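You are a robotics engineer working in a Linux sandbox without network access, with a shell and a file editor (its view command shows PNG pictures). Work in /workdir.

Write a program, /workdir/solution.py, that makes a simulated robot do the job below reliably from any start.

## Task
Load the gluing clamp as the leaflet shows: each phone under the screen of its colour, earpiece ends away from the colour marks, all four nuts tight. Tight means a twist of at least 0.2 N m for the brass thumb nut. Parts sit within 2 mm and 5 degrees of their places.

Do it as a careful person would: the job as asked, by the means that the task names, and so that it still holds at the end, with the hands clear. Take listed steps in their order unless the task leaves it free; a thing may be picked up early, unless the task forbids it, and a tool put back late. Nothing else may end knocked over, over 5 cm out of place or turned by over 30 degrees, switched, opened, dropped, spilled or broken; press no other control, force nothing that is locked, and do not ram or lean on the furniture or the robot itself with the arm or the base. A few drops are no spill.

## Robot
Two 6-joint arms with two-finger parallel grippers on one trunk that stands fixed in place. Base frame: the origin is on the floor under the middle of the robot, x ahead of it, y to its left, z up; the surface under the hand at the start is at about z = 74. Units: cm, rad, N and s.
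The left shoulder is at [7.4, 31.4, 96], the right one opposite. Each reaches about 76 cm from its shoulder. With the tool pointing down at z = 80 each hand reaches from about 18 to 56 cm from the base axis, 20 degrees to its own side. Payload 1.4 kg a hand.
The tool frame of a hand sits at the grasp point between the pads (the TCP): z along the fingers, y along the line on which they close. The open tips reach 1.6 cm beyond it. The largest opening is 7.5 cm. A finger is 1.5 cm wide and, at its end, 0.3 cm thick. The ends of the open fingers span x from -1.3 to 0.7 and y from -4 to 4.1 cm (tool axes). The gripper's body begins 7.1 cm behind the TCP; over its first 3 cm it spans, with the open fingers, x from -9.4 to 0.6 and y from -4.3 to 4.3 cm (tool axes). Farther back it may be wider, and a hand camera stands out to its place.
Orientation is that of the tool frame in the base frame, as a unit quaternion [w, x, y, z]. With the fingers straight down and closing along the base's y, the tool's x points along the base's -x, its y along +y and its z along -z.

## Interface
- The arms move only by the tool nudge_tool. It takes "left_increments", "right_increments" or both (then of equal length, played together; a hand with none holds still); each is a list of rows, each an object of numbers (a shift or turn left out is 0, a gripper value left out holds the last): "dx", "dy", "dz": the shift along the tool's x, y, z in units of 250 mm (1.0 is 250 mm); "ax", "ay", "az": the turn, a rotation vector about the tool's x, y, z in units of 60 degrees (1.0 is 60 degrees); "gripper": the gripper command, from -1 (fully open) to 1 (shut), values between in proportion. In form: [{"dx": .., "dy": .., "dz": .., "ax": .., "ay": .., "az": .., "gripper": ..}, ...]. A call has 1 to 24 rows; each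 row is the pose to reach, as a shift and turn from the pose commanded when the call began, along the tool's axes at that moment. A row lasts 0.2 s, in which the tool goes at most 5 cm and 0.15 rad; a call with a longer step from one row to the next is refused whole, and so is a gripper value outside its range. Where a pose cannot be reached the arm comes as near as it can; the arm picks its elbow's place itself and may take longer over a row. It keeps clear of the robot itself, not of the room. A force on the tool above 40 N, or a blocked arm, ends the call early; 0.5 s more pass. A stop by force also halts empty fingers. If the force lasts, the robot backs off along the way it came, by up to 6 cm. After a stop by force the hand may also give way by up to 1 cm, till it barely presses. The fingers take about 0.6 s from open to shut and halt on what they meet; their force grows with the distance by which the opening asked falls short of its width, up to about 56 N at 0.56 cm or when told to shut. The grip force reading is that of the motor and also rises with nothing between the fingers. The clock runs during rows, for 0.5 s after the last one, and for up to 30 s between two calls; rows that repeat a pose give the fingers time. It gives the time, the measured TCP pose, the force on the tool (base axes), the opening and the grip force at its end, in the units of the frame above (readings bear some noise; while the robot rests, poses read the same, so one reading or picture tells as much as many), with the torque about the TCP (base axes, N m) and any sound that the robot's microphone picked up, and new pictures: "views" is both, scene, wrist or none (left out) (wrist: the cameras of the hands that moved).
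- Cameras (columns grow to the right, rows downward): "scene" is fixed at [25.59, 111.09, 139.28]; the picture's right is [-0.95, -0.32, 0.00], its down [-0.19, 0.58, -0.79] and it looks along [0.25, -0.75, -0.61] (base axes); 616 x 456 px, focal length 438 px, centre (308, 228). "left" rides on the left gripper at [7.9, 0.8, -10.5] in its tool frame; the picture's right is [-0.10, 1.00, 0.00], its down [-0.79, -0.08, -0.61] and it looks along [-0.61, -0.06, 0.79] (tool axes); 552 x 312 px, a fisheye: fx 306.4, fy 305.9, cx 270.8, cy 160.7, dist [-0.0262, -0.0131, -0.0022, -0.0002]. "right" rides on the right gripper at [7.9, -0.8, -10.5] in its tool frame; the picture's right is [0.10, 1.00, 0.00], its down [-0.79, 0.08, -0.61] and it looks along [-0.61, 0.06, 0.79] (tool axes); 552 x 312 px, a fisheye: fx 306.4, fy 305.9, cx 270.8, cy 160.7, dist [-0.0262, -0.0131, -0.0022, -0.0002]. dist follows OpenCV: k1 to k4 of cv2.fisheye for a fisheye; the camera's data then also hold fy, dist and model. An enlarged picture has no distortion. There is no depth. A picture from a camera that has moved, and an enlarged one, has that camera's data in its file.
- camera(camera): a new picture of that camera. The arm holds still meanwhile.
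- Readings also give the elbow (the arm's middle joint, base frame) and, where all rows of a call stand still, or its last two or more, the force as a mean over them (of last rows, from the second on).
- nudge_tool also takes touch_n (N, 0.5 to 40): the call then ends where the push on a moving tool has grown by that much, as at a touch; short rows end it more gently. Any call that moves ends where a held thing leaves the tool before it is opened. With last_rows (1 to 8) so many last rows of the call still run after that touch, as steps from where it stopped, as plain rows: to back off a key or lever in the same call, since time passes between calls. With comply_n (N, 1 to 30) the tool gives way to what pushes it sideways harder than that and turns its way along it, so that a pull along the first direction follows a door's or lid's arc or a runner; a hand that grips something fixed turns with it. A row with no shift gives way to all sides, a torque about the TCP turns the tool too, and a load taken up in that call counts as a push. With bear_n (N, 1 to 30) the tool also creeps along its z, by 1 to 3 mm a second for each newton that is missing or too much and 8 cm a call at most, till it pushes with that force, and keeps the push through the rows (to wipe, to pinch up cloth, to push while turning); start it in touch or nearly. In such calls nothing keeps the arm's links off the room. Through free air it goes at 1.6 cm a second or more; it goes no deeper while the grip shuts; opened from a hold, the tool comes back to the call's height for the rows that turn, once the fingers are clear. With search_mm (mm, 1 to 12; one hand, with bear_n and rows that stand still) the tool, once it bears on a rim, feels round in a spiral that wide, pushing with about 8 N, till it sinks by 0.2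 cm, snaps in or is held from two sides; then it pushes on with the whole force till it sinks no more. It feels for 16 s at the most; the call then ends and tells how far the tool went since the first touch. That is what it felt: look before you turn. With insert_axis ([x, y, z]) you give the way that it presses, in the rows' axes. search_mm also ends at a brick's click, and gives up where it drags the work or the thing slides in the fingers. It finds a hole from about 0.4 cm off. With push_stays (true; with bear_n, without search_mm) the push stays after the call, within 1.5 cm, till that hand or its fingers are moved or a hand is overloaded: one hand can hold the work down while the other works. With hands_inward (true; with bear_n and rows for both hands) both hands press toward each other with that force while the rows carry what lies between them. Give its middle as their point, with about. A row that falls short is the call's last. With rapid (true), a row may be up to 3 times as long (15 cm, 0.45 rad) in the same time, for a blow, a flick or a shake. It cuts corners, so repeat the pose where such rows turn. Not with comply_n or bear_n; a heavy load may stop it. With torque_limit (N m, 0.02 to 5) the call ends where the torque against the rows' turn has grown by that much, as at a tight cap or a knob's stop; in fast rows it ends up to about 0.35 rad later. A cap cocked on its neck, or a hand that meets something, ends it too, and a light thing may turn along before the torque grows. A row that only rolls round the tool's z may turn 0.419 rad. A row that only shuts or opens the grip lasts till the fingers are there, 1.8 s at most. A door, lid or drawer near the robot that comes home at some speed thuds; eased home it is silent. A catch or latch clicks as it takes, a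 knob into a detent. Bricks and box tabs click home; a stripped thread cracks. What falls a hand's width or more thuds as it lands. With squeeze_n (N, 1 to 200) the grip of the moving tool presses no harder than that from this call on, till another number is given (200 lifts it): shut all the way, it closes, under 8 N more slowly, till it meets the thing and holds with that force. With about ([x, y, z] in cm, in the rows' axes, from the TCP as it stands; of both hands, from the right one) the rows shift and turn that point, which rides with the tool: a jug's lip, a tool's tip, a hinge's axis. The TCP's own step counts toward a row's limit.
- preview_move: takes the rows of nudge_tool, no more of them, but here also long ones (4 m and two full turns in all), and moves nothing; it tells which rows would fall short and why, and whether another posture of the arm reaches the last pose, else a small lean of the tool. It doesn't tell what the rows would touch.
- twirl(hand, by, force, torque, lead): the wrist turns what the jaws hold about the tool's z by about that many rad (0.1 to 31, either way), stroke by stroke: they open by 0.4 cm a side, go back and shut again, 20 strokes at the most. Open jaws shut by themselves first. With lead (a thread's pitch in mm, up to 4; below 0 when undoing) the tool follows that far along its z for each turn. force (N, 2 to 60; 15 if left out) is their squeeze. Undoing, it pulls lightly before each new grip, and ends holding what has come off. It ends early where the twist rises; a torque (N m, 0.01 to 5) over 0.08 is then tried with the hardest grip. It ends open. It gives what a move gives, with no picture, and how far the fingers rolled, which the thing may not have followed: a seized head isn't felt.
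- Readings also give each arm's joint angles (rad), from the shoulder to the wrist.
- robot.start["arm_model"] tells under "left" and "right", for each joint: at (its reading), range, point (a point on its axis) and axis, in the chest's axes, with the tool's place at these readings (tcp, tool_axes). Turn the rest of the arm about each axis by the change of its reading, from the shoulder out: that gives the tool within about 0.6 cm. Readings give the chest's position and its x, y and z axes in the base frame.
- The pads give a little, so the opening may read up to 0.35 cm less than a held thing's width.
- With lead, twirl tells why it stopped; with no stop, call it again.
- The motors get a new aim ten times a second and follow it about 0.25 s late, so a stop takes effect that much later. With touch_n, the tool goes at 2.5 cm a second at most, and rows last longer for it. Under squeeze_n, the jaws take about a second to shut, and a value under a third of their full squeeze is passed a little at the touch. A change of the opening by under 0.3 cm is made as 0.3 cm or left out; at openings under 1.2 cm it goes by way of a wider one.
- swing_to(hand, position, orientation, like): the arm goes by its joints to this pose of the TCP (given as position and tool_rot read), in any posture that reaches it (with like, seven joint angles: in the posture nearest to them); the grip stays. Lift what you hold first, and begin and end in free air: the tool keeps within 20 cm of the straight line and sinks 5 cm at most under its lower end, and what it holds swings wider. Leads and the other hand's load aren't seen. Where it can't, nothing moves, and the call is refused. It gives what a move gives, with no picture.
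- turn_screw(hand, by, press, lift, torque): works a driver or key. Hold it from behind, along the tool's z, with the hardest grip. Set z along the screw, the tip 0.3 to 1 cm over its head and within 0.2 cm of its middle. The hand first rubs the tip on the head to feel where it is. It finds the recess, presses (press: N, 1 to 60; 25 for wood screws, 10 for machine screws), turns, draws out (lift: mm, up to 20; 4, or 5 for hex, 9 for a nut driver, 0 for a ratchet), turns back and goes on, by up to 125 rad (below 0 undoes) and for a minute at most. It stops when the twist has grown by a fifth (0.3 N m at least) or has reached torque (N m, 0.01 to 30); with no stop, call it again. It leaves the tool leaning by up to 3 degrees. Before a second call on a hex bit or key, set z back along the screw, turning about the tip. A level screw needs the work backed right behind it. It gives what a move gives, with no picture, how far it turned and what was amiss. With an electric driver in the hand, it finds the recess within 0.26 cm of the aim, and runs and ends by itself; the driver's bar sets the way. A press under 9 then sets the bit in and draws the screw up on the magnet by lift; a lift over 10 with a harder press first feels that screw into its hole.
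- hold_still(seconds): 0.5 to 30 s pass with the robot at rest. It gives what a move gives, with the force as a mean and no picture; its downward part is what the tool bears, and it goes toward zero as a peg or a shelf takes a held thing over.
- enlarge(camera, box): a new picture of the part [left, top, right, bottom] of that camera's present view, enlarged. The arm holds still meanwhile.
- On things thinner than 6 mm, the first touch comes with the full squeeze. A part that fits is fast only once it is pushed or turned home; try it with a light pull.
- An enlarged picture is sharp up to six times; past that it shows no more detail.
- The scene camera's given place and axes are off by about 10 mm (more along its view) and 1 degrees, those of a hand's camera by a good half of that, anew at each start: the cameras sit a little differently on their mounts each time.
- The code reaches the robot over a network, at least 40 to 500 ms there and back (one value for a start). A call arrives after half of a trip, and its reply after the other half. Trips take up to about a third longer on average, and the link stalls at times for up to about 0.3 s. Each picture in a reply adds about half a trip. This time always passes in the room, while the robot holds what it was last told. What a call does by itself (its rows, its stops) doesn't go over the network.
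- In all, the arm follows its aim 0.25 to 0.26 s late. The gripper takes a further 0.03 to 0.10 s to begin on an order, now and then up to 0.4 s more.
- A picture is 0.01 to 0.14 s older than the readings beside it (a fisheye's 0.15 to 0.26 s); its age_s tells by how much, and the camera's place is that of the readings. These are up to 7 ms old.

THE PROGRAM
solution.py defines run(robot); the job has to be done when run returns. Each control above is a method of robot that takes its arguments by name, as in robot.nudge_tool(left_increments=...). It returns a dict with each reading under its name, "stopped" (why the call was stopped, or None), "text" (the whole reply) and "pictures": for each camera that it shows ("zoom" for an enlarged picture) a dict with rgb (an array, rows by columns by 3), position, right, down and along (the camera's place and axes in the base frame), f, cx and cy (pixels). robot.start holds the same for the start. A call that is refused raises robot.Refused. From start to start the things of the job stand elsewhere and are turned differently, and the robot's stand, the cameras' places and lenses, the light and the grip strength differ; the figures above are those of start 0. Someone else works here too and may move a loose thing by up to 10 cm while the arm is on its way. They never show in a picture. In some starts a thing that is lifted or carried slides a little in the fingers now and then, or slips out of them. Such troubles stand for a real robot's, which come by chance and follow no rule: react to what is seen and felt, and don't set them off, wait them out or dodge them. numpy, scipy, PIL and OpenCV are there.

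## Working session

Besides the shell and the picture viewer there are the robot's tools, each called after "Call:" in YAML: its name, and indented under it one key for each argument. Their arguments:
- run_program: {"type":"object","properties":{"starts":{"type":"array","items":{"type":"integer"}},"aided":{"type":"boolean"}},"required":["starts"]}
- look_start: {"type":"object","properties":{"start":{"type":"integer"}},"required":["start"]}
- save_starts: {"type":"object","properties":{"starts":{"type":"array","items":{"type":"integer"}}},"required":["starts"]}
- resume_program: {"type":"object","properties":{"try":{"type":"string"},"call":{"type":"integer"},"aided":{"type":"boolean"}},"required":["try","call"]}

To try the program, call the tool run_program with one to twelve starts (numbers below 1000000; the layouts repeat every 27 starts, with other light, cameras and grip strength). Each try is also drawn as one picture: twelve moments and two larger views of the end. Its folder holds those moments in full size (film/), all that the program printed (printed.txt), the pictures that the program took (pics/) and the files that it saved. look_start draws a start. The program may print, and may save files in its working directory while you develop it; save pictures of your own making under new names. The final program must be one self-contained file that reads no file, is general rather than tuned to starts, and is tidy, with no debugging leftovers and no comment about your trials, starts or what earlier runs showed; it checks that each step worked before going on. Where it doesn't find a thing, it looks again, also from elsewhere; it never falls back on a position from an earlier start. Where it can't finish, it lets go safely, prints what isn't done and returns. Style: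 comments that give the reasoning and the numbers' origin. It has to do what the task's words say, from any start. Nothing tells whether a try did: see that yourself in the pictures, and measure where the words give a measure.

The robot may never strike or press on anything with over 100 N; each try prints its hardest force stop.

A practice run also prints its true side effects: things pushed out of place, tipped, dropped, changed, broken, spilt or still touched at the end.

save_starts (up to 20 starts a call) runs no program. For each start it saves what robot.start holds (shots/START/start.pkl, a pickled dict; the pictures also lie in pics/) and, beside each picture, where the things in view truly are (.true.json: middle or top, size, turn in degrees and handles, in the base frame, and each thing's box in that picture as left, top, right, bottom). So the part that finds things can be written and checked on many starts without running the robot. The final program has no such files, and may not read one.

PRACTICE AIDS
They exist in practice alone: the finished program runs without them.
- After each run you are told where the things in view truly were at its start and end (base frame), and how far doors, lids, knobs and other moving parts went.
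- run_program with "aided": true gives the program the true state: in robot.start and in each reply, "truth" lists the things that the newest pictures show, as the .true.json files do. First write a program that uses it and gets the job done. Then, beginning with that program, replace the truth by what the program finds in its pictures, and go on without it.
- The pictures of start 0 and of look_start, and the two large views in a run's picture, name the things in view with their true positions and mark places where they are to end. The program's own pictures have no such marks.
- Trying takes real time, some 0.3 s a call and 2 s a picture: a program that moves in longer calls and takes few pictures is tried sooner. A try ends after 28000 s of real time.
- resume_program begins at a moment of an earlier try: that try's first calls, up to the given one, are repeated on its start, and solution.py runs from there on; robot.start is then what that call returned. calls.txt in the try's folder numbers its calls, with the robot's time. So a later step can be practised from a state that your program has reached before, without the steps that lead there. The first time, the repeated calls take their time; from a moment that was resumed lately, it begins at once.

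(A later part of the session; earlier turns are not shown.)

```bash
cd /workdir; ls; wc -l src/*
```

```text
__pycache__
dev
pics
runs
shots
solution.py
src
start0
tmp
tools
  147 src/10_geom.py
  216 src/20_shapes.py
  222 src/30_vision.py
   60 src/40_kin.py
  254 src/50_arm.py
  310 src/60_bench.py
  316 src/70_hands.py
    6 src/80_nuts.py
  222 src/90_job.py
 1753 total
```

```bash
cd /workdir; cat src/10_geom* src/20_shapes*
```

```text
from contextlib import suppress
from functools import lru_cache

import cv2
import numpy as np
from scipy.optimize import least_squares
from scipy.spatial import ConvexHull
from scipy.spatial.transform import Rotation

DEG = np.pi / 180
UP = np.array([0.0, 0.0, 1.0])


# ---------------------------------------------------------------- geometry

def rot(vector):
    return cv2.Rodrigues(np.array(vector, float))[0]


def rotvec(R):
    return Rotation.from_matrix(R).as_rotvec()


def pose(p=(0, 0, 0), R=np.eye(3)):
    T = np.eye(4)
    T[:3, :3], T[:3, 3] = R, p
    return T


def shift(x=0.0, y=0.0, z=0.0):
    return pose((x, y, z))


def turn(x=0.0, y=0.0, z=0.0):
    return pose(R=rot((x, y, z)))


def flat(x, y, z, yaw=0.0):
    return pose((x, y, z), rot((0, 0, yaw)))


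def inv(T):
    return pose(-T[:3, :3].T @ T[:3, 3], T[:3, :3].T)


def apply(T, points):
    return np.asarray(points, float) @ T[:3, :3].T + T[:3, 3]


def gap(A, B):
    """Shift and rotation vector that take pose A to pose B, in the axes both are given in."""
    return np.r_[B[:3, 3] - A[:3, 3], rotvec(B[:3, :3] @ A[:3, :3].T)]


def moved(T, d):
    return pose(T[:3, 3] + d[:3], rot(d[3:]) @ T[:3, :3])


def heading(T):
    return np.arctan2(T[1, 0], T[0, 0])


def slope(T):
    return np.arccos(np.clip(T[2, 2], -1, 1))


def wrap(angle, period=2 * np.pi):
    return (angle + period / 2) % period - period / 2


def norm(v):
    return np.linalg.norm(v, axis=-1)


def unit(v):
    return v / np.maximum(norm(v), 1e-12)[..., None]


def ramp(x, zero, one):
    return np.clip((x - zero) / (one - zero), 0, 1)


def grid(u0, u1, v0, v1, step):
    """Cell centres that fill a rectangle."""
    u, v = [np.linspace(a, b, 2 * max(1, round(abs(b - a) / step)) + 1)[1::2] for a, b in ((u0, u1), (v0, v1))]
    return np.stack(np.meshgrid(u, v), -1).reshape(-1, 2)


def frame(a, b, width, step):
    """Points in a band of that width outside the rectangle of half sides a and b."""
    sides = [grid(-a, a, b, b + width, step), grid(a, a + width, -b, b, step)]
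    return np.vstack(sides + [-s for s in sides])


def circle(radius, n=24, centre=(0, 0)):
    t = np.arange(n) * 2 * np.pi / n
    return radius * np.c_[np.cos(t), np.sin(t)] + centre


def prism(outline, z0, z1):
    return [(u, v, z) for u, v in outline for z in (z0, z1)]


CORNERS = [(su, sv) for su in (-1, 1) for sv in (-1, 1)]


def rounded(a, b, r=0.0):
    arc = np.linspace(0, np.pi / 2, 4 if r else 1)
    return [(su * (a - r + r * np.cos(t)), sv * (b - r + r * np.sin(t))) for su, sv in CORNERS for t in arc]


class Solid:
    """A convex body: it has an outline, and it hides what lies behind it."""

    def __init__(self, vertices, tint=None, room=np.inf):
        self.vertices, self.tint, self.room = np.array(vertices, float), tint, room
        hull = ConvexHull(self.vertices)
        self.faces = hull.equations
        self.planes = np.unique(self.faces.round(6), axis=0)
        self.edges = np.array([(tri[k - 1], tri[k - 2], f, other[k])
                               for f, (tri, other) in enumerate(zip(hull.simplices, hull.neighbors))
                               for k in range(3)
                               if other[k] > f and self.faces[f, :3] @ self.faces[other[k], :3] < 1 - 1e-6])

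    def outline(self, eye):
        """Ends and outward directions of the edges between faces turned to and from the eye."""
        front = self.faces[:, :3] @ eye + self.faces[:, 3] > 0
        a, b, f, g = self.edges[front[self.edges[:, 2]] != front[self.edges[:, 3]]].T
        return self.vertices[a], self.vertices[b], self.faces[f, :3] + self.faces[g, :3]

    def creases(self, eye):
        """The same for the square edges between two faces that are both turned to the eye."""
        front = self.faces[:, :3] @ eye + self.faces[:, 3] > 0.5
        f, g = self.edges[:, 2:].T
        a, b, f, g = self.edges[front[f] & front[g] & ((self.faces[f] * self.faces[g])[:, :3].sum(1) < 0.1)].T
        return self.vertices[a], self.vertices[b], self.faces[f, :3] - self.faces[g, :3]

    def hides(self, eye, points, margin, far=1.0):
        """Whether the sight lines to the points, up to `far` times their length, pass through."""
        start = self.planes[:, :3] @ eye + self.planes[:, 3] - margin
        rate = (points - eye) @ self.planes[:, :3].T
        t = -start / np.where(np.abs(rate) < 1e-9, 1e-9, rate)
        return np.where(rate < 0, t, 0).max(1).clip(0) < np.minimum(np.where(rate < 0, 99, t).min(1), far)

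    def clearance(self, points):
        """A lower bound of each point's distance; below 0 inside."""
        return (points @ self.planes[:, :3].T + self.planes[:, 3]).max(1)


# ---------------------------------------------------------------- the parts

class Shape:
    """What a thing looks like. Its origin is the middle of its top face, u runs along it, w up."""

    def __init__(self, name, half, thick, period=2 * np.pi):
        self.name, self.half, self.thick, self.period = name, np.array(half), thick, period
        self.kind = name.split()[-1]
        # Height of the top face over the table as laid out: the mat is 0.4 thick, a screen's stand 0.85.
        self.top = thick + (1.25 if self.kind == 'screen' else 0.4)
        self.solids, self.lines, self.patches = [], [], []
        a, b = half
        skin = circle(a, 16) if period == 0 else np.vstack([frame(a - 0.1, b - 0.1, 0.2, 0.5), grid(-a, a, -b, b, 1.0)])
        self.skin = np.c_[skin, np.zeros(len(skin))]

    def solid(self, vertices, tint=None, room=np.inf):
        """`room` is how far an edge is from the next one that it could be taken for."""
        self.solids.append(Solid(vertices, tint, room))

    def line(self, a, b, outward, tint, room=np.inf):
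        """A printed edge, with more of the tint on its inner side."""
        self.lines.append((np.array(a, float), np.array(b, float), np.array(outward, float), tint, room))

    def rectangle(self, u0, u1, v0, v1, tint, room=np.inf, trim=0.1, w=0.02):
        for u, out in ((u0, -1), (u1, 1)):
            self.line((u, v0 + trim, w), (u, v1 - trim, w), (out, 0, 0), tint, room)
        for v, out in ((v0, -1), (v1, 1)):
            self.line((u0 + trim, v, w), (u1 - trim, v, w), (0, out, 0), tint, room)

    def ring(self, centre, radius, tint, room=np.inf, w=0.0):
        for d in circle(1, 12):
            middle, side = np.r_[centre + radius * d, w], 0.24 * radius * np.array([-d[1], d[0], 0])
            self.line(middle - side, middle + side, (*d, 0), tint, room)

    def patch(self, colour, weight, points):
        """Points that show the colour class, or with a weight below 0 do not."""
        self.patches.append((colour, weight, np.c_[points, np.zeros(len(points))]))

    def edge_points(self, eye, step, blur):
        """Points along the edges that the eye sees, with direction, outward direction and tint."""
        edges = [(*line[:4], -1) for line in self.lines if line[4] > blur]
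        for i, solid in enumerate(self.solids):
            if solid.tint and solid.room > blur:
                edges += [(*edge, solid.tint, i) for edge in zip(*solid.outline(eye))]
        if self.kind in ('pad', 'platen') and blur < 0.2:
            edges += [(*edge, 'any', 0) for edge in zip(*self.solids[0].creases(eye))]
        a, b, out, tint, owner = map(np.array, zip(*edges))
        count = np.floor(norm(b - a) / step + 0.7).astype(int)
        e = np.repeat(np.arange(len(a)), count)
        t = (np.arange(len(e)) - np.repeat(np.cumsum(count) - count, count) + 0.5) / count[e]
        points, keep = a[e] + t[:, None] * (b - a)[e], np.ones(len(e), bool)
        # An outline in front of another solid of the same thing has no contrast, so it goes too.
        far = np.where(owner[e] < 0, 0.985, 9.0)
        for i, solid in enumerate(self.solids):
            keep &= ~solid.hides(eye, points, 0.02, far) | (owner[e] == i)
        e = e[keep]
        return points[keep], unit(b - a)[e], out[e], tint[e]


# All sizes below are in cm and were measured in enlarged pictures of the parts.
COLOURS = ('white', 'gold', 'blue')
PHONE_HALF = {'white': (5.8, 2.8), 'gold': (6.2, 2.95), 'blue': (6.6, 3.1)}
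NEST_V = {'white': 8.4, 'gold': 0.0, 'blue': -8.4}
STUD_U, STUD_V, STUD_TOP = 3.6, 13.3, 5.1
FACE = 0.35  # tool x of the fingers' side that faces the camera; the tip ends 1.3 behind it
RIM_TINT = {'white': 'light', 'gold': 'gold', 'blue': 'blue'}


def own_colour(shape, colour, points, weight):
    for other, cast in (('gold', 'warm'), ('blue', 'cool')):
        shape.patch(cast, weight if other == colour else -0.6 * weight, points)


def make_phone(colour):
    """u points to the earpiece end, which has the large board with the white chip."""
    a, b = PHONE_HALF[colour]
    shape = Shape(colour + ' phone', (a, b), 0.62)
    shape.solid(prism(rounded(a, b), -0.62, 0), RIM_TINT[colour], 0.25)
    lip = [(0, 0), (0.15, 0), (0.08, 0.22), (0, 0.22)]
    for su, sv in CORNERS:
        shape.solid([(su * (a - d), sv * (b - s), z) for d, z in lip for s in (0, 1.73)], RIM_TINT[colour], 0.12)
        shape.solid([(su * (a - s), sv * (b - d), z) for d, z in lip for s in (0, 1.73)], RIM_TINT[colour], 0.12)
    # The print scales with the phone: battery, flex strip, large board, small board and chip.
    battery, strip, large, small, chip = np.array([
        (-0.694, 0.387, -0.370, 0.773), (-0.755, 0.425, -0.701, -0.479), (0.464, 0.869, -0.775, 0.774),
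        (-0.888, -0.760, -0.739, 0.738), (0.539, 0.795, 0.087, 0.669)]) * (a, a, b, b)
    for box, tint in ((battery, 'dark'), (strip, 'gold'), (large, 'dark'), (small, 'dark'), (chip, 'light')):
        shape.rectangle(*box, tint)
    for inset, tint in ((0.242, 'dark'), (0.436, 'light')):
        shape.rectangle(inset - a, a - inset, inset - b, b - inset, tint, 0.19, 0.2)
    shape.patch('black', 1.0, grid(*battery, 0.3))
    shape.patch('black', -0.4, grid(*chip, 0.3))
    shape.patch('black', -0.3, grid(*strip, 0.3))
    shape.patch('black', -0.3, frame(a + 0.2, b + 0.2, 0.5, 0.3))
    shape.patch('gold', 1.0, grid(*strip, 0.3))
    shape.patch('gold', -1.0, grid(*battery, 0.3))
    own_colour(shape, colour, frame(a - 0.2, b - 0.2, 0.16, 0.3), 0.8)
    return shape


def make_screen(colour):
    """u points to the earpiece slot; the other end has the round button."""
    a, b = np.array(PHONE_HALF[colour]) - 0.2
    shape = Shape(colour + ' screen', (a, b), 0.3)
    shape.solid(prism(rounded(a, b), -0.3, 0), 'any', 0.27)
    display = (-0.7445 * a, 0.778 * a, -0.899 * b, 0.899 * b)
    shape.rectangle(*display, 'dark')
    shape.rectangle(0.873 * a, 0.899 * a, -0.24 * b, 0.24 * b, 'dark', 0.3, 0.03)
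    shape.ring((-0.879 * a, 0), 0.165 * b, 'any', 0.3, 0.02)
    bezel = np.vstack([grid(s * 0.8 * a, s * 0.98 * a, -0.95 * b, 0.95 * b, 0.3) for s in (-1, 1)])
    shape.patch('black', 1.0, grid(*display, 0.3))
    shape.patch('black', -0.7, bezel)
    shape.patch('black', -0.3, frame(a, b, 0.5, 0.3))
    own_colour(shape, colour, bezel, 0.7)
    shape.patch('mat', -0.5, bezel)
    return shape


def make_slab(name, a, b, thick, corner, colour, tint):
    shape = Shape(name, (a, b), thick, np.pi)
    shape.solid(prism(rounded(a, b, corner), -thick, 0), tint)
    shape.patch(colour, 0.5, grid(-a, a, -b, b, 0.3))
    shape.patch(colour, 0.5, frame(a - 0.8, b - 0.8, 0.6, 0.3))
    shape.patch(colour, -1.0, frame(a + 0.3, b + 0.3, 0.7, 0.3))
    return shape


def make_pad(width=5.2):
    """In a grip the foam narrows, along its whole length, to the fingers' opening."""
    return make_slab('pad', 5.6, width / 2, 0.8, 0.4, 'orange', 'orange')


def make_bar():
    shape = make_slab('bar', 14.5, 1.1, 1.0, 0.25, 'red', 'red')
    for end in (-1, 1):
        shape.ring((end * STUD_V, 0), 0.475, 'any', 0.4)
        shape.patch('red', -0.3, grid(end * 14.9, end * 15.9, -1.1, 1.1, 0.3))
        shape.patch('red', 0.3, grid(end * 11.5, end * 14.3, -0.9, 0.9, 0.3))
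    return shape


def make_nut():
    shape = Shape('nut', (1.3, 1.3), 1.4, 0)
    shape.solid(prism(circle(1.3), -0.9, 0), 'brass')
    shape.solid(prism(circle(0.8), -1.4, -0.9))
    shape.ring((0, 0), 0.42, 'any', 0.4)
    shape.patch('brass', 1.0, np.vstack([circle(r) for r in (0.65, 0.9, 1.15)]))
    shape.patch('brass', -1.0, np.vstack([circle(r) for r in (2.0, 2.3)]))
    return shape


def make_bed():
    """u points away from the colour marks."""
    shape = Shape('bed', (8.25, 14.5), 1.4)
    shape.rectangle(-8.25, 8.25, -14.5, 14.5, 'steel', 0.6, 0.8, 0)
    stop = [(0, 0), (0.5, 0), (0.5, 0.4), (0.15, 0.4), (0, 0.25)]
    stops, around = [], []
    for colour, v in NEST_V.items():
        a, b = np.array(PHONE_HALF[colour]) + 0.04
        for su, sv in CORNERS:
            shape.solid([(su * (a + d), v + sv * (b + s), z) for d, z in stop for s in (-1.3, 0.5)], 'dark')
            shape.solid([(su * (a + s), v + sv * (b + d), z) for d, z in stop for s in (-1.3, 0)], 'dark')
            stops += [(su * (a + 0.25), v + sv * (b - s)) for s in (-0.25, 0.2, 0.6, 1.0)]
            stops += [(su * (a - s), v + sv * (b + 0.25)) for s in (0.2, 0.6, 1.0)]
            around += [(su * (a + 0.3), v + sv * (b - 2.0)), (su * (a - 2.1), v + sv * (b + 0.7))]
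        shape.rectangle(-8.1, -7.5, v - 1.4, v + 1.4, RIM_TINT[colour], trim=0.05, w=0)
        if colour != 'white':
            shape.patch(colour, 0.3, grid(-8.0, -7.6, v - 1.2, v + 1.2, 0.3))
            shape.patch(colour, -0.3, grid(7.6, 8.0, v - 1.2, v + 1.2, 0.3))
    for su, sv in CORNERS:
        centre = (su * STUD_U, sv * STUD_V)
        shape.solid(prism(circle(0.4, 24, centre), 0, STUD_TOP - 0.24)
                    + [(*p, STUD_TOP) for p in circle(0.23, 24, centre)], 'any')
        shape.skin = np.vstack([shape.skin] + [(*p, w) for p in circle(0.4, 8, centre) for w in (1, 2, 3, 4, STUD_TOP)])
    shape.skin = np.vstack([shape.skin, np.c_[stops, np.full(len(stops), 0.4)]])
    shape.patch('dim', 1.0, stops)
    shape.patch('dim', -1.0, around)
    shape.patch('mat', -0.4, frame(7.0, 12.8, 1.0, 0.5))
    shape.patch('mat', 0.4, grid(-10.5, -9.0, -14, 14, 0.5))
    return shape


def make_fingers(opening):
    """Both fingers in the tool frame: bodies that hide and collide, and the outline of the tips."""
    shape = Shape('fingers', (0, 0), 0)
    for side in (-1, 1):
        def at(x, y, z):
            return np.array((FACE + x, side * (opening / 2 + y), z))
        near, outer, far = at(0, 0, 1.6), at(0, 0.283, 1.6), at(-1.29, -0.02, 1.45)
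        for a, b, out in ((near, outer, (0, 0, 1)), (near, far, (0, -side, 0)),
                          (far, at(-3.9, 0.11, -1.5), (0, -side, 0)), (outer, at(0, 0.6, -0.2), (0, side, 0))):
            shape.line(a + 0.08 * (b - a), b - 0.08 * (b - a), out, 'dark')
    return shape


@lru_cache(64)
def finger_bodies(opening):
    tip = [(0, 0, 1.6), (0, 0.3, 1.6), (-1.3, 0, 1.5), (-1.3, 0.3, 1.5)]
    neck = [(0, 0, -0.5), (0, 0.7, -0.5), (-3.1, 0, -0.5), (-3.1, 0.5, -0.5)]
    root = [(0, 0, -7), (0, 3.3, -7), (-8.7, 0, -7), (-8.7, 1.5, -7)]
    bodies = [Solid([(FACE + x, side * (opening / 2 + y), z) for x, y, z in part])
              for side in (-1, 1) for part in (tip + neck, neck + root)]
    return bodies + [Solid(prism([(x, y) for x in (0.6, -9.4) for y in (-4.6, 4.6)], -12, -6.3))]


# The camera is a cube of 2.3 cm on a strut; 0.4 cm is added for its mount's play.
CAMERA_BODY = Solid([(x, y, z) for x, z in ((8.9, -9.3), (10.8, -11.7), (8.4, -13.6), (0, -13.6), (0, -11.5))
                     for y in (-2.4, 2.4)])
PHONE = {colour: make_phone(colour) for colour in COLOURS}
SCREEN = {colour: make_screen(colour) for colour in COLOURS}
PLATEN = make_slab('platen', 5.7, 2.75, 0.8, 0.27, 'black', 'black')
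PAD, BAR, NUT, BED = make_pad(), make_bar(), make_nut(), make_bed()
STAND = prism(grid(-4, 4, -1.8, 1.8, 0.6), -0.3, -0.7)  # points of a screen's stand, in the screen's frame
COUNT = {**dict.fromkeys([*PHONE.values(), *SCREEN.values()], 1), PAD: 3, PLATEN: 3, BAR: 2, NUT: 4}
```

```bash
cd /workdir; cat src/30_vision* src/40_kin*
```

```text
# ---------------------------------------------------------------- seeing

def luminance(c):
    return c @ np.array([0.3, 0.5, 0.2], np.float32)


# How much of a tint a colour has; an edge of that tint has more of it inside than outside.
TINTS = {
    'dark': lambda c: -luminance(c),
    'light': luminance,
    'black': lambda c: 0.5 * c.min(-1) - 1.5 * c.max(-1),
    'blue': lambda c: c[..., 2] - c[..., 0],
    'gold': lambda c: c[..., 0] - c[..., 2],
    'red': lambda c: c[..., 0] - c[..., 1],
    'orange': lambda c: np.minimum(c[..., 0] - c[..., 1], 3 * (c[..., 1] - c[..., 2])),
    'steel': lambda c: 2 * (c[..., 2] - c[..., 1]) + 0.5 * np.minimum(c[..., 1] - c[..., 0], 0),
    'brass': lambda c: np.minimum(c[..., 0], c[..., 1]) * 1.5 - c[..., 2] * 1.2,
}


def mat_colour(pictures):
    """The mat is the greenest of the large, bright, pale areas; it serves as the white balance."""
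    c = np.vstack([p.rgb[::3, ::3].reshape(-1, 3) for p in pictures]).astype(float) + 1
    c = c[(c[:, 1] > 80) & (c.min(1) > 0.65 * c.max(1))]
    green = c[:, 1] / c[:, ::2].max(1)
    low, high = np.percentile(green, (70, 95))
    return np.median(c[(green >= low) & (green <= high)], axis=0)


def colour_classes(rgb, mat):
    """Soft memberships, 0 to 1, by hue, saturation and brightness beside the mat's."""
    balanced = (rgb * (np.array([0.89, 1.0, 0.89]) / mat)).astype(np.float32)
    hue, sat, value = cv2.split(cv2.cvtColor(balanced, cv2.COLOR_RGB2HSV))

    def hues(low, high, soft=5):
        return ramp(np.abs(wrap(hue - (low + high) / 2, 360)), (high - low + soft) / 2, (high - low - soft) / 2)
    lit = ramp(value, 0.12, 0.22)
    # Blur thins a phone's rim, but leaves it a cast of over 0.11 where it is gold or blue.
    cast = (balanced[..., 2] - balanced[..., 0]) / (balanced[..., 2] + balanced[..., 0] + 0.02)
    return {
        'warm': ramp(cast, -0.04, -0.1),
        'cool': ramp(cast, 0.05, 0.11),
        'black': ramp(value, 0.52, 0.34) * ramp(sat * value, 0.24, 0.14),
        'dim': ramp(value / cv2.blur(value, (21, 21)).clip(0.05), 0.9, 0.65),
        'mat': ramp(balanced[..., 1] / balanced[..., ::2].mean(2).clip(0.01), 1.04, 1.09) * ramp(sat, 0.45, 0.3) * lit,
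        'red': hues(-25, 5) * ramp(sat, 0.2, 0.35) * lit,
        'orange': hues(6, 25) * ramp(sat, 0.4, 0.55) * lit,
        'gold': hues(21, 60) * ramp(sat, 0.22, 0.38) * lit,
        'blue': hues(195, 245) * ramp(sat, 0.35, 0.5) * lit,
        'brass': np.maximum(hues(30, 72) * ramp(sat, 0.25, 0.4) * lit, ramp(value, 1.35, 1.5)),
    }


class Sighting:
    """A fitted pose with its covariance, and the share and number of edge points that agree."""

    def __init__(self, T, spread, share=0.0, count=0):
        self.T, self.spread, self.share, self.count = T, spread, share, count
        self.colour = self.cover = self.merit = 0.0


class Picture:
    """A hand camera's picture. T is the camera's pose; `hand` lists (solid, pose) in the way."""

    def __init__(self, data, T=np.eye(4), mat=None, hand=()):
        self.rgb, self.T, self.mat, self.hand = np.asarray(data['rgb']), T, mat, list(hand)
        self.f = np.array([data['f'], data.get('fy') or data['f']], float)
        self.centre = np.array([data['cx'], data['cy']], float)
        self.lens = np.r_[data['dist'][::-1], 1] if data.get('model') == 'fisheye' else None
        self.smooth = cv2.GaussianBlur(self.rgb.astype(np.float32), (0, 0), 0.7)

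    def pixel(self, points):
        X = apply(inv(self.T), points)
        if self.lens is None:
            return X[..., :2] / np.maximum(X[..., 2:], 1e-3) * self.f + self.centre
        r = np.maximum(norm(X[..., :2]), 1e-9)
        angle = np.minimum(np.arctan2(r, X[..., 2]), 1.4)
        return X[..., :2] * (angle * np.polyval(self.lens, angle ** 2) / r)[..., None] * self.f + self.centre

    def ray(self, pixels):
        d = (pixels - self.centre) / self.f
        if self.lens is not None:
            angle = r = np.maximum(norm(d), 1e-9)
            for _ in range(10):
                angle = r / np.polyval(self.lens, angle ** 2)
            d = d * (np.tan(angle) / r)[..., None]
        return unit(np.c_[d, np.ones(len(d))]) @ self.T[:3, :3].T

    def ground(self, pixel, z):
        eye, ray = self.T[:3, 3], self.ray(np.array([pixel], float))[0]
        return eye + ray * (z - eye[2]) / min(ray[2], -0.3)

    def colours(self, pixels):
        """Pixel i covers i to i + 1 in the cameras' data, hence the half."""
        at = (pixels - 0.5).astype(np.float32)
        return cv2.remap(self.smooth, at[..., 0], at[..., 1], cv2.INTER_CUBIC, borderMode=cv2.BORDER_REPLICATE)

    def shows(self, points, others=()):
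        pixels = self.pixel(points)
        seen = (pixels > 3).all(1) & (pixels < np.array(self.rgb.shape[1::-1]) - 4).all(1)
        for bodies, margin in ((self.hand, 0.15), (others, 0.06)):
            for solid, T in bodies:
                back = inv(T)
                seen[seen] = ~solid.hides(apply(back, self.T[:3, 3]), apply(back, points[seen]), margin, 0.99)
        return seen

    def edges(self, shape, T, reach, others):
        """For each model edge point, the sight line to the best edge within `reach` rad across it."""
        eye = self.T[:3, 3]
        distance = norm(T[:3, 3] - eye)
        step = np.clip(min(6 * distance / self.f[0], 0.1 * shape.half[0]), 0.08, 0.3)
        blur = distance * max(3 / self.f[0], 1.5 * reach)
        points, along, out, tint = shape.edge_points(apply(inv(T), eye), step, blur)
        seen = self.shows(apply(T, points), others)
        if seen.sum() < 8:
            return None
        points, along, out, tint = points[seen], along[seen], out[seen], tint[seen]
        X, d = apply(T, points), along @ T[:3, :3].T
        across = unit(np.cross(X - eye, d))
        across *= np.sign((across * (out @ T[:3, :3].T)).sum(1))[:, None]
        at = self.pixel(X)
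        tangent = unit(self.pixel(X + 1e-3 * d) - at)
        normal = tangent[:, ::-1] * (-1, 1)
        gain = ((self.pixel(X + 1e-4 * norm(X - eye)[:, None] * across) - at) * normal).sum(1) / 1e-4
        normal *= np.sign(gain)[:, None]
        width = np.clip(reach * np.median(np.abs(gain)), 2, 45)
        offsets = np.arange(-int(width) - 3, int(width) + 4.0)
        profile = np.mean([self.colours((at + s * tangent)[:, None] + offsets[:, None] * normal[:, None])
                           for s in (-1.2, 0, 1.2)], axis=0)
        change = norm(profile[:, 2:] - profile[:, :-2])
        contrast = change.copy()
        for name in set(tint) - {'any'}:
            amount = TINTS[name](profile[tint == name])
            contrast[tint == name] = amount[:, :-2] - amount[:, 2:]
        contrast, middle, offsets = contrast[:, 1:-1], change[:, 1:-1], offsets[2:-2]
        # An edge is a peak of colour change with the right sense, above the grain of 4 grey levels.
        peak = (middle >= change[:, :-2]) & (middle > change[:, 2:]) & (contrast > np.maximum(4, 0.2 * middle))
        merit = peak * np.sqrt(np.abs(contrast)) * np.exp(-0.5 * (offsets / width) ** 2)
        i, j = np.arange(len(at)), merit.argmax(1)
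        a, b, c = change[i, j], change[i, j + 1], change[i, j + 2]
        offset = offsets[j] + np.clip(0.5 * (a - c) / np.minimum(a - 2 * b + c, -1e-6), -0.5, 0.5)
        weight = (merit[i, j] > 0) * np.clip(contrast[i, j] / 15, 0, 1)
        return points, along, self.ray(at + offset[:, None] * normal), np.abs(gain), weight

    def colour_score(self, shape, T, others):
        """Agreement of the patches with their colour classes, -1 to 1, and the share of them in view."""
        total, weights, cover = 0.0, 1e-9, []
        for colour, weight, points in shape.patches:
            points = apply(T, points)
            seen = self.shows(points, others)
            cover.append(seen.mean())
            if seen.any() and colour != 'dim':
                member = colour_classes(self.colours(self.pixel(points[seen])[None]), self.mat)[colour]
                total += weight * seen.mean() * (2 * member.mean() - 1)
                weights += abs(weight) * seen.mean()
        return total / weights, np.mean(cover)

    def sight(self, shape, T, reach, trust, others=()):
        found = fit([self], shape, T, reach, trust, others)
        found.colour, found.cover = self.colour_score(shape, found.T, others)
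        found.merit = (found.share + found.colour) / 2
        return found

    def candidates(self, shape, plane, radius, most, others=(), yaws=None):
        """Poses in a plane where the shape's colour patches match best, best first."""
        cell, size = 0.3, norm(shape.half) + 1.7
        k, n = int(size / cell) + 1, int((radius + size) / cell) + 1
        axis = np.arange(-n, n + 1) * cell
        points = apply(plane, np.stack(np.meshgrid(axis, axis, 0), -1).reshape(-1, 3))
        seen = self.shows(points, others).reshape(len(axis), -1)
        classes = colour_classes(self.colours(self.pixel(points).reshape(len(axis), -1, 2)), self.mat)
        maps = {colour: ((2 * classes[colour] - 1) * seen).astype(np.float32) for colour, _, _ in shape.patches}
        if yaws is None:
            # Steps that move the far corner by about 0.6 cm.
            yaws = np.linspace(0, shape.period, int(shape.period * size / 0.7) + 1, endpoint=False)
        scores = np.zeros((len(yaws), 2 * (n - k) + 1, 2 * (n - k) + 1), np.float32)
        for score, yaw in zip(scores, yaws):
            kernels = {colour: np.zeros((2 * k + 1, 2 * k + 1), np.float32) for colour in maps}
            for colour, weight, spots in shape.patches:
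                column, row = (np.round(apply(turn(z=yaw), spots)[:, :2] / cell).astype(int) + k).T
                np.add.at(kernels[colour], (row, column), weight / len(spots))
            for colour in maps:
                score += cv2.matchTemplate(maps[colour], kernels[colour], cv2.TM_CCORR)
        best, which = scores.max(0) / sum(abs(w) for _, w, _ in shape.patches), scores.argmax(0)
        found = []
        while len(found) < most and best.max() > 0.3:
            row, column = map(int, np.unravel_index(best.argmax(), best.shape))
            found.append(plane @ flat(axis[column + k], axis[row + k], 0, yaws[which[row, column]]))
            cv2.circle(best, (column, row), int(min(2.5, 1.6 * shape.half.min()) / cell), -1, -1)
        return found


def fit(pictures, shape, T, reach, trust, others=()):
    """Moves the pose T till the shape's edges lie on those in the pictures.

    `reach` is how far off they may be at first, in cm. `trust` is the guess's spread: sideways and
    in height in cm, in slope and in heading in rad.
    """
    guess, prior = T, np.diag(np.repeat(trust, (2, 1, 2, 1)) ** -2.0)
    angle = reach / norm(T[:3, 3] - pictures[0].T[:3, 3])
    while True:
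        found = [(p, p.edges(shape, T, angle, others)) for p in pictures]
        found = [(np.tile(p.T[:3, 3], (len(e[0]), 1)), *e) for p, e in found if e]
        if not found:
            return Sighting(guess, np.linalg.inv(prior))
        eye, points, along, rays, gain, weight = map(np.concatenate, zip(*found))
        for i in range(6):
            X = apply(T, points)
            normal = unit(np.cross(rays, along @ T[:3, :3].T)) * (gain / norm(X - eye))[:, None]
            error = (normal * (X - eye)).sum(1)
            J = np.c_[normal, np.cross(X - T[:3, 3], normal)]
            # Points that disagree lose their say as the limit, in pixels, shrinks.
            limit = np.maximum(0.6 * 0.7 ** i * angle * gain, 0.6)
            w = weight / (1 + (error / limit) ** 2) ** 2 / (2 * limit) ** 2
            spread = np.linalg.inv(J.T @ (J * w[:, None]) + prior)
            T = moved(T, -spread @ (J.T @ (w * error) + prior @ gap(guess, T)))
        if angle < 0.005:
            good = (weight > 0) & (np.abs(error) < np.maximum(1.0, 0.025 * gain / norm(X - eye)))
            return Sighting(T, spread, good.mean(), good.sum())
        angle /= 2


# ---------------------------------------------------------------- the arms

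def camera_pose(data):
    return pose(data['position'], rot(rotvec(np.array([data['right'], data['down'], data['along']]).T)))


class Chain:
    """An arm's kinematics: a swivel, three pitch joints in one plane, a wrist yaw and a roll."""

    def __init__(self, start, side):
        model = start['arm_model'][side]
        self.used = [i for i, axis in enumerate(model['axis']) if norm(np.array(axis)) > 0.5]
        # One arm counts its swivel, wrist yaw and roll the other way round.
        mirror = -np.sign(model['axis'][0][2])
        self.sense = np.array([mirror, 1, 1, 1, mirror, mirror])
        q, points = self.angles(model['at']), np.array(model['point'])[self.used] + start['chest position']
        self.low, self.high = np.sort([self.angles(end) for end in np.array(model['range']).T], axis=0)
        self.base = points[0] * (1, 1, 0)
        R = self.axes(q)
        # The wrist centre is where the roll axis meets that of the wrist yaw.
        points[4] = points[5] + R[:, 2] * ((points[4] - points[5]) @ R[:, 2])
        plane = apply(turn(z=q[0]), points[1:5] - self.base) @ (1j, 0, 1)
        # In the arm's plane, as complex numbers (up + i outward), each link at pitch 0.
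        self.shoulder, self.links = plane[0], np.diff(plane) / np.exp(1j * np.cumsum(q[1:4]))
        self.hand = (np.array(model['tcp']) + start['chest position'] - points[4]) @ R * (1, 0, 1)

    def angles(self, reading):
        middle = np.array([0, 0, 0, 0, np.pi / 2, 0])
        return middle + self.sense * (np.array(reading)[self.used] - middle)

    @staticmethod
    def axes(q):
        return rot((0, 0, -q[0])) @ rot((0, q[1:4].sum(), 0)) @ rot((np.pi / 2 - q[4], 0, 0)) @ rot((0, 0, -q[5]))

    def pivots(self, q):
        return self.shoulder + np.r_[0, np.cumsum(self.links * np.exp(1j * np.cumsum(q[1:4])))]

    def forward(self, q):
        wrist, R = self.pivots(q)[-1], self.axes(q)
        return pose(self.base + (wrist.imag * np.cos(q[0]), -wrist.imag * np.sin(q[0]), wrist.real) + R @ self.hand, R)

    def inverse(self, T):
        """The joint angles with the elbow up; too far a pose gives a straight elbow."""
        x, y, z = T[:3, 3] - T[:3, :3] @ self.hand - self.base
        swivel = -np.arctan2(y, x)
        R = rot((0, 0, swivel)) @ T[:3, :3]
        pitch = np.pi + np.arctan2(-R[0, 2], -R[2, 2])
        yaw, roll = np.pi / 2 + np.arcsin(R[1, 2]), -np.arctan2(R[1, 0], R[1, 1])
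        span = z + 1j * np.hypot(x, y) - self.shoulder - self.links[2] * np.exp(1j * pitch)
        a, b = np.abs(self.links[:2])
        bend = np.arccos(np.clip((abs(span) ** 2 - a * a - b * b) / (2 * a * b), -1, 1))
        elbow = bend - np.angle(self.links[1] / self.links[0])
        shoulder = np.angle(span / (self.links[0] + self.links[1] * np.exp(1j * elbow)))
        return np.array([swivel, shoulder, elbow, pitch - shoulder - elbow, yaw, roll])

    def jacobian(self, q):
        T = self.forward(q)
        return np.array([gap(T, self.forward(q + d)) for d in 1e-4 * np.eye(6)]).T / 1e-4
```

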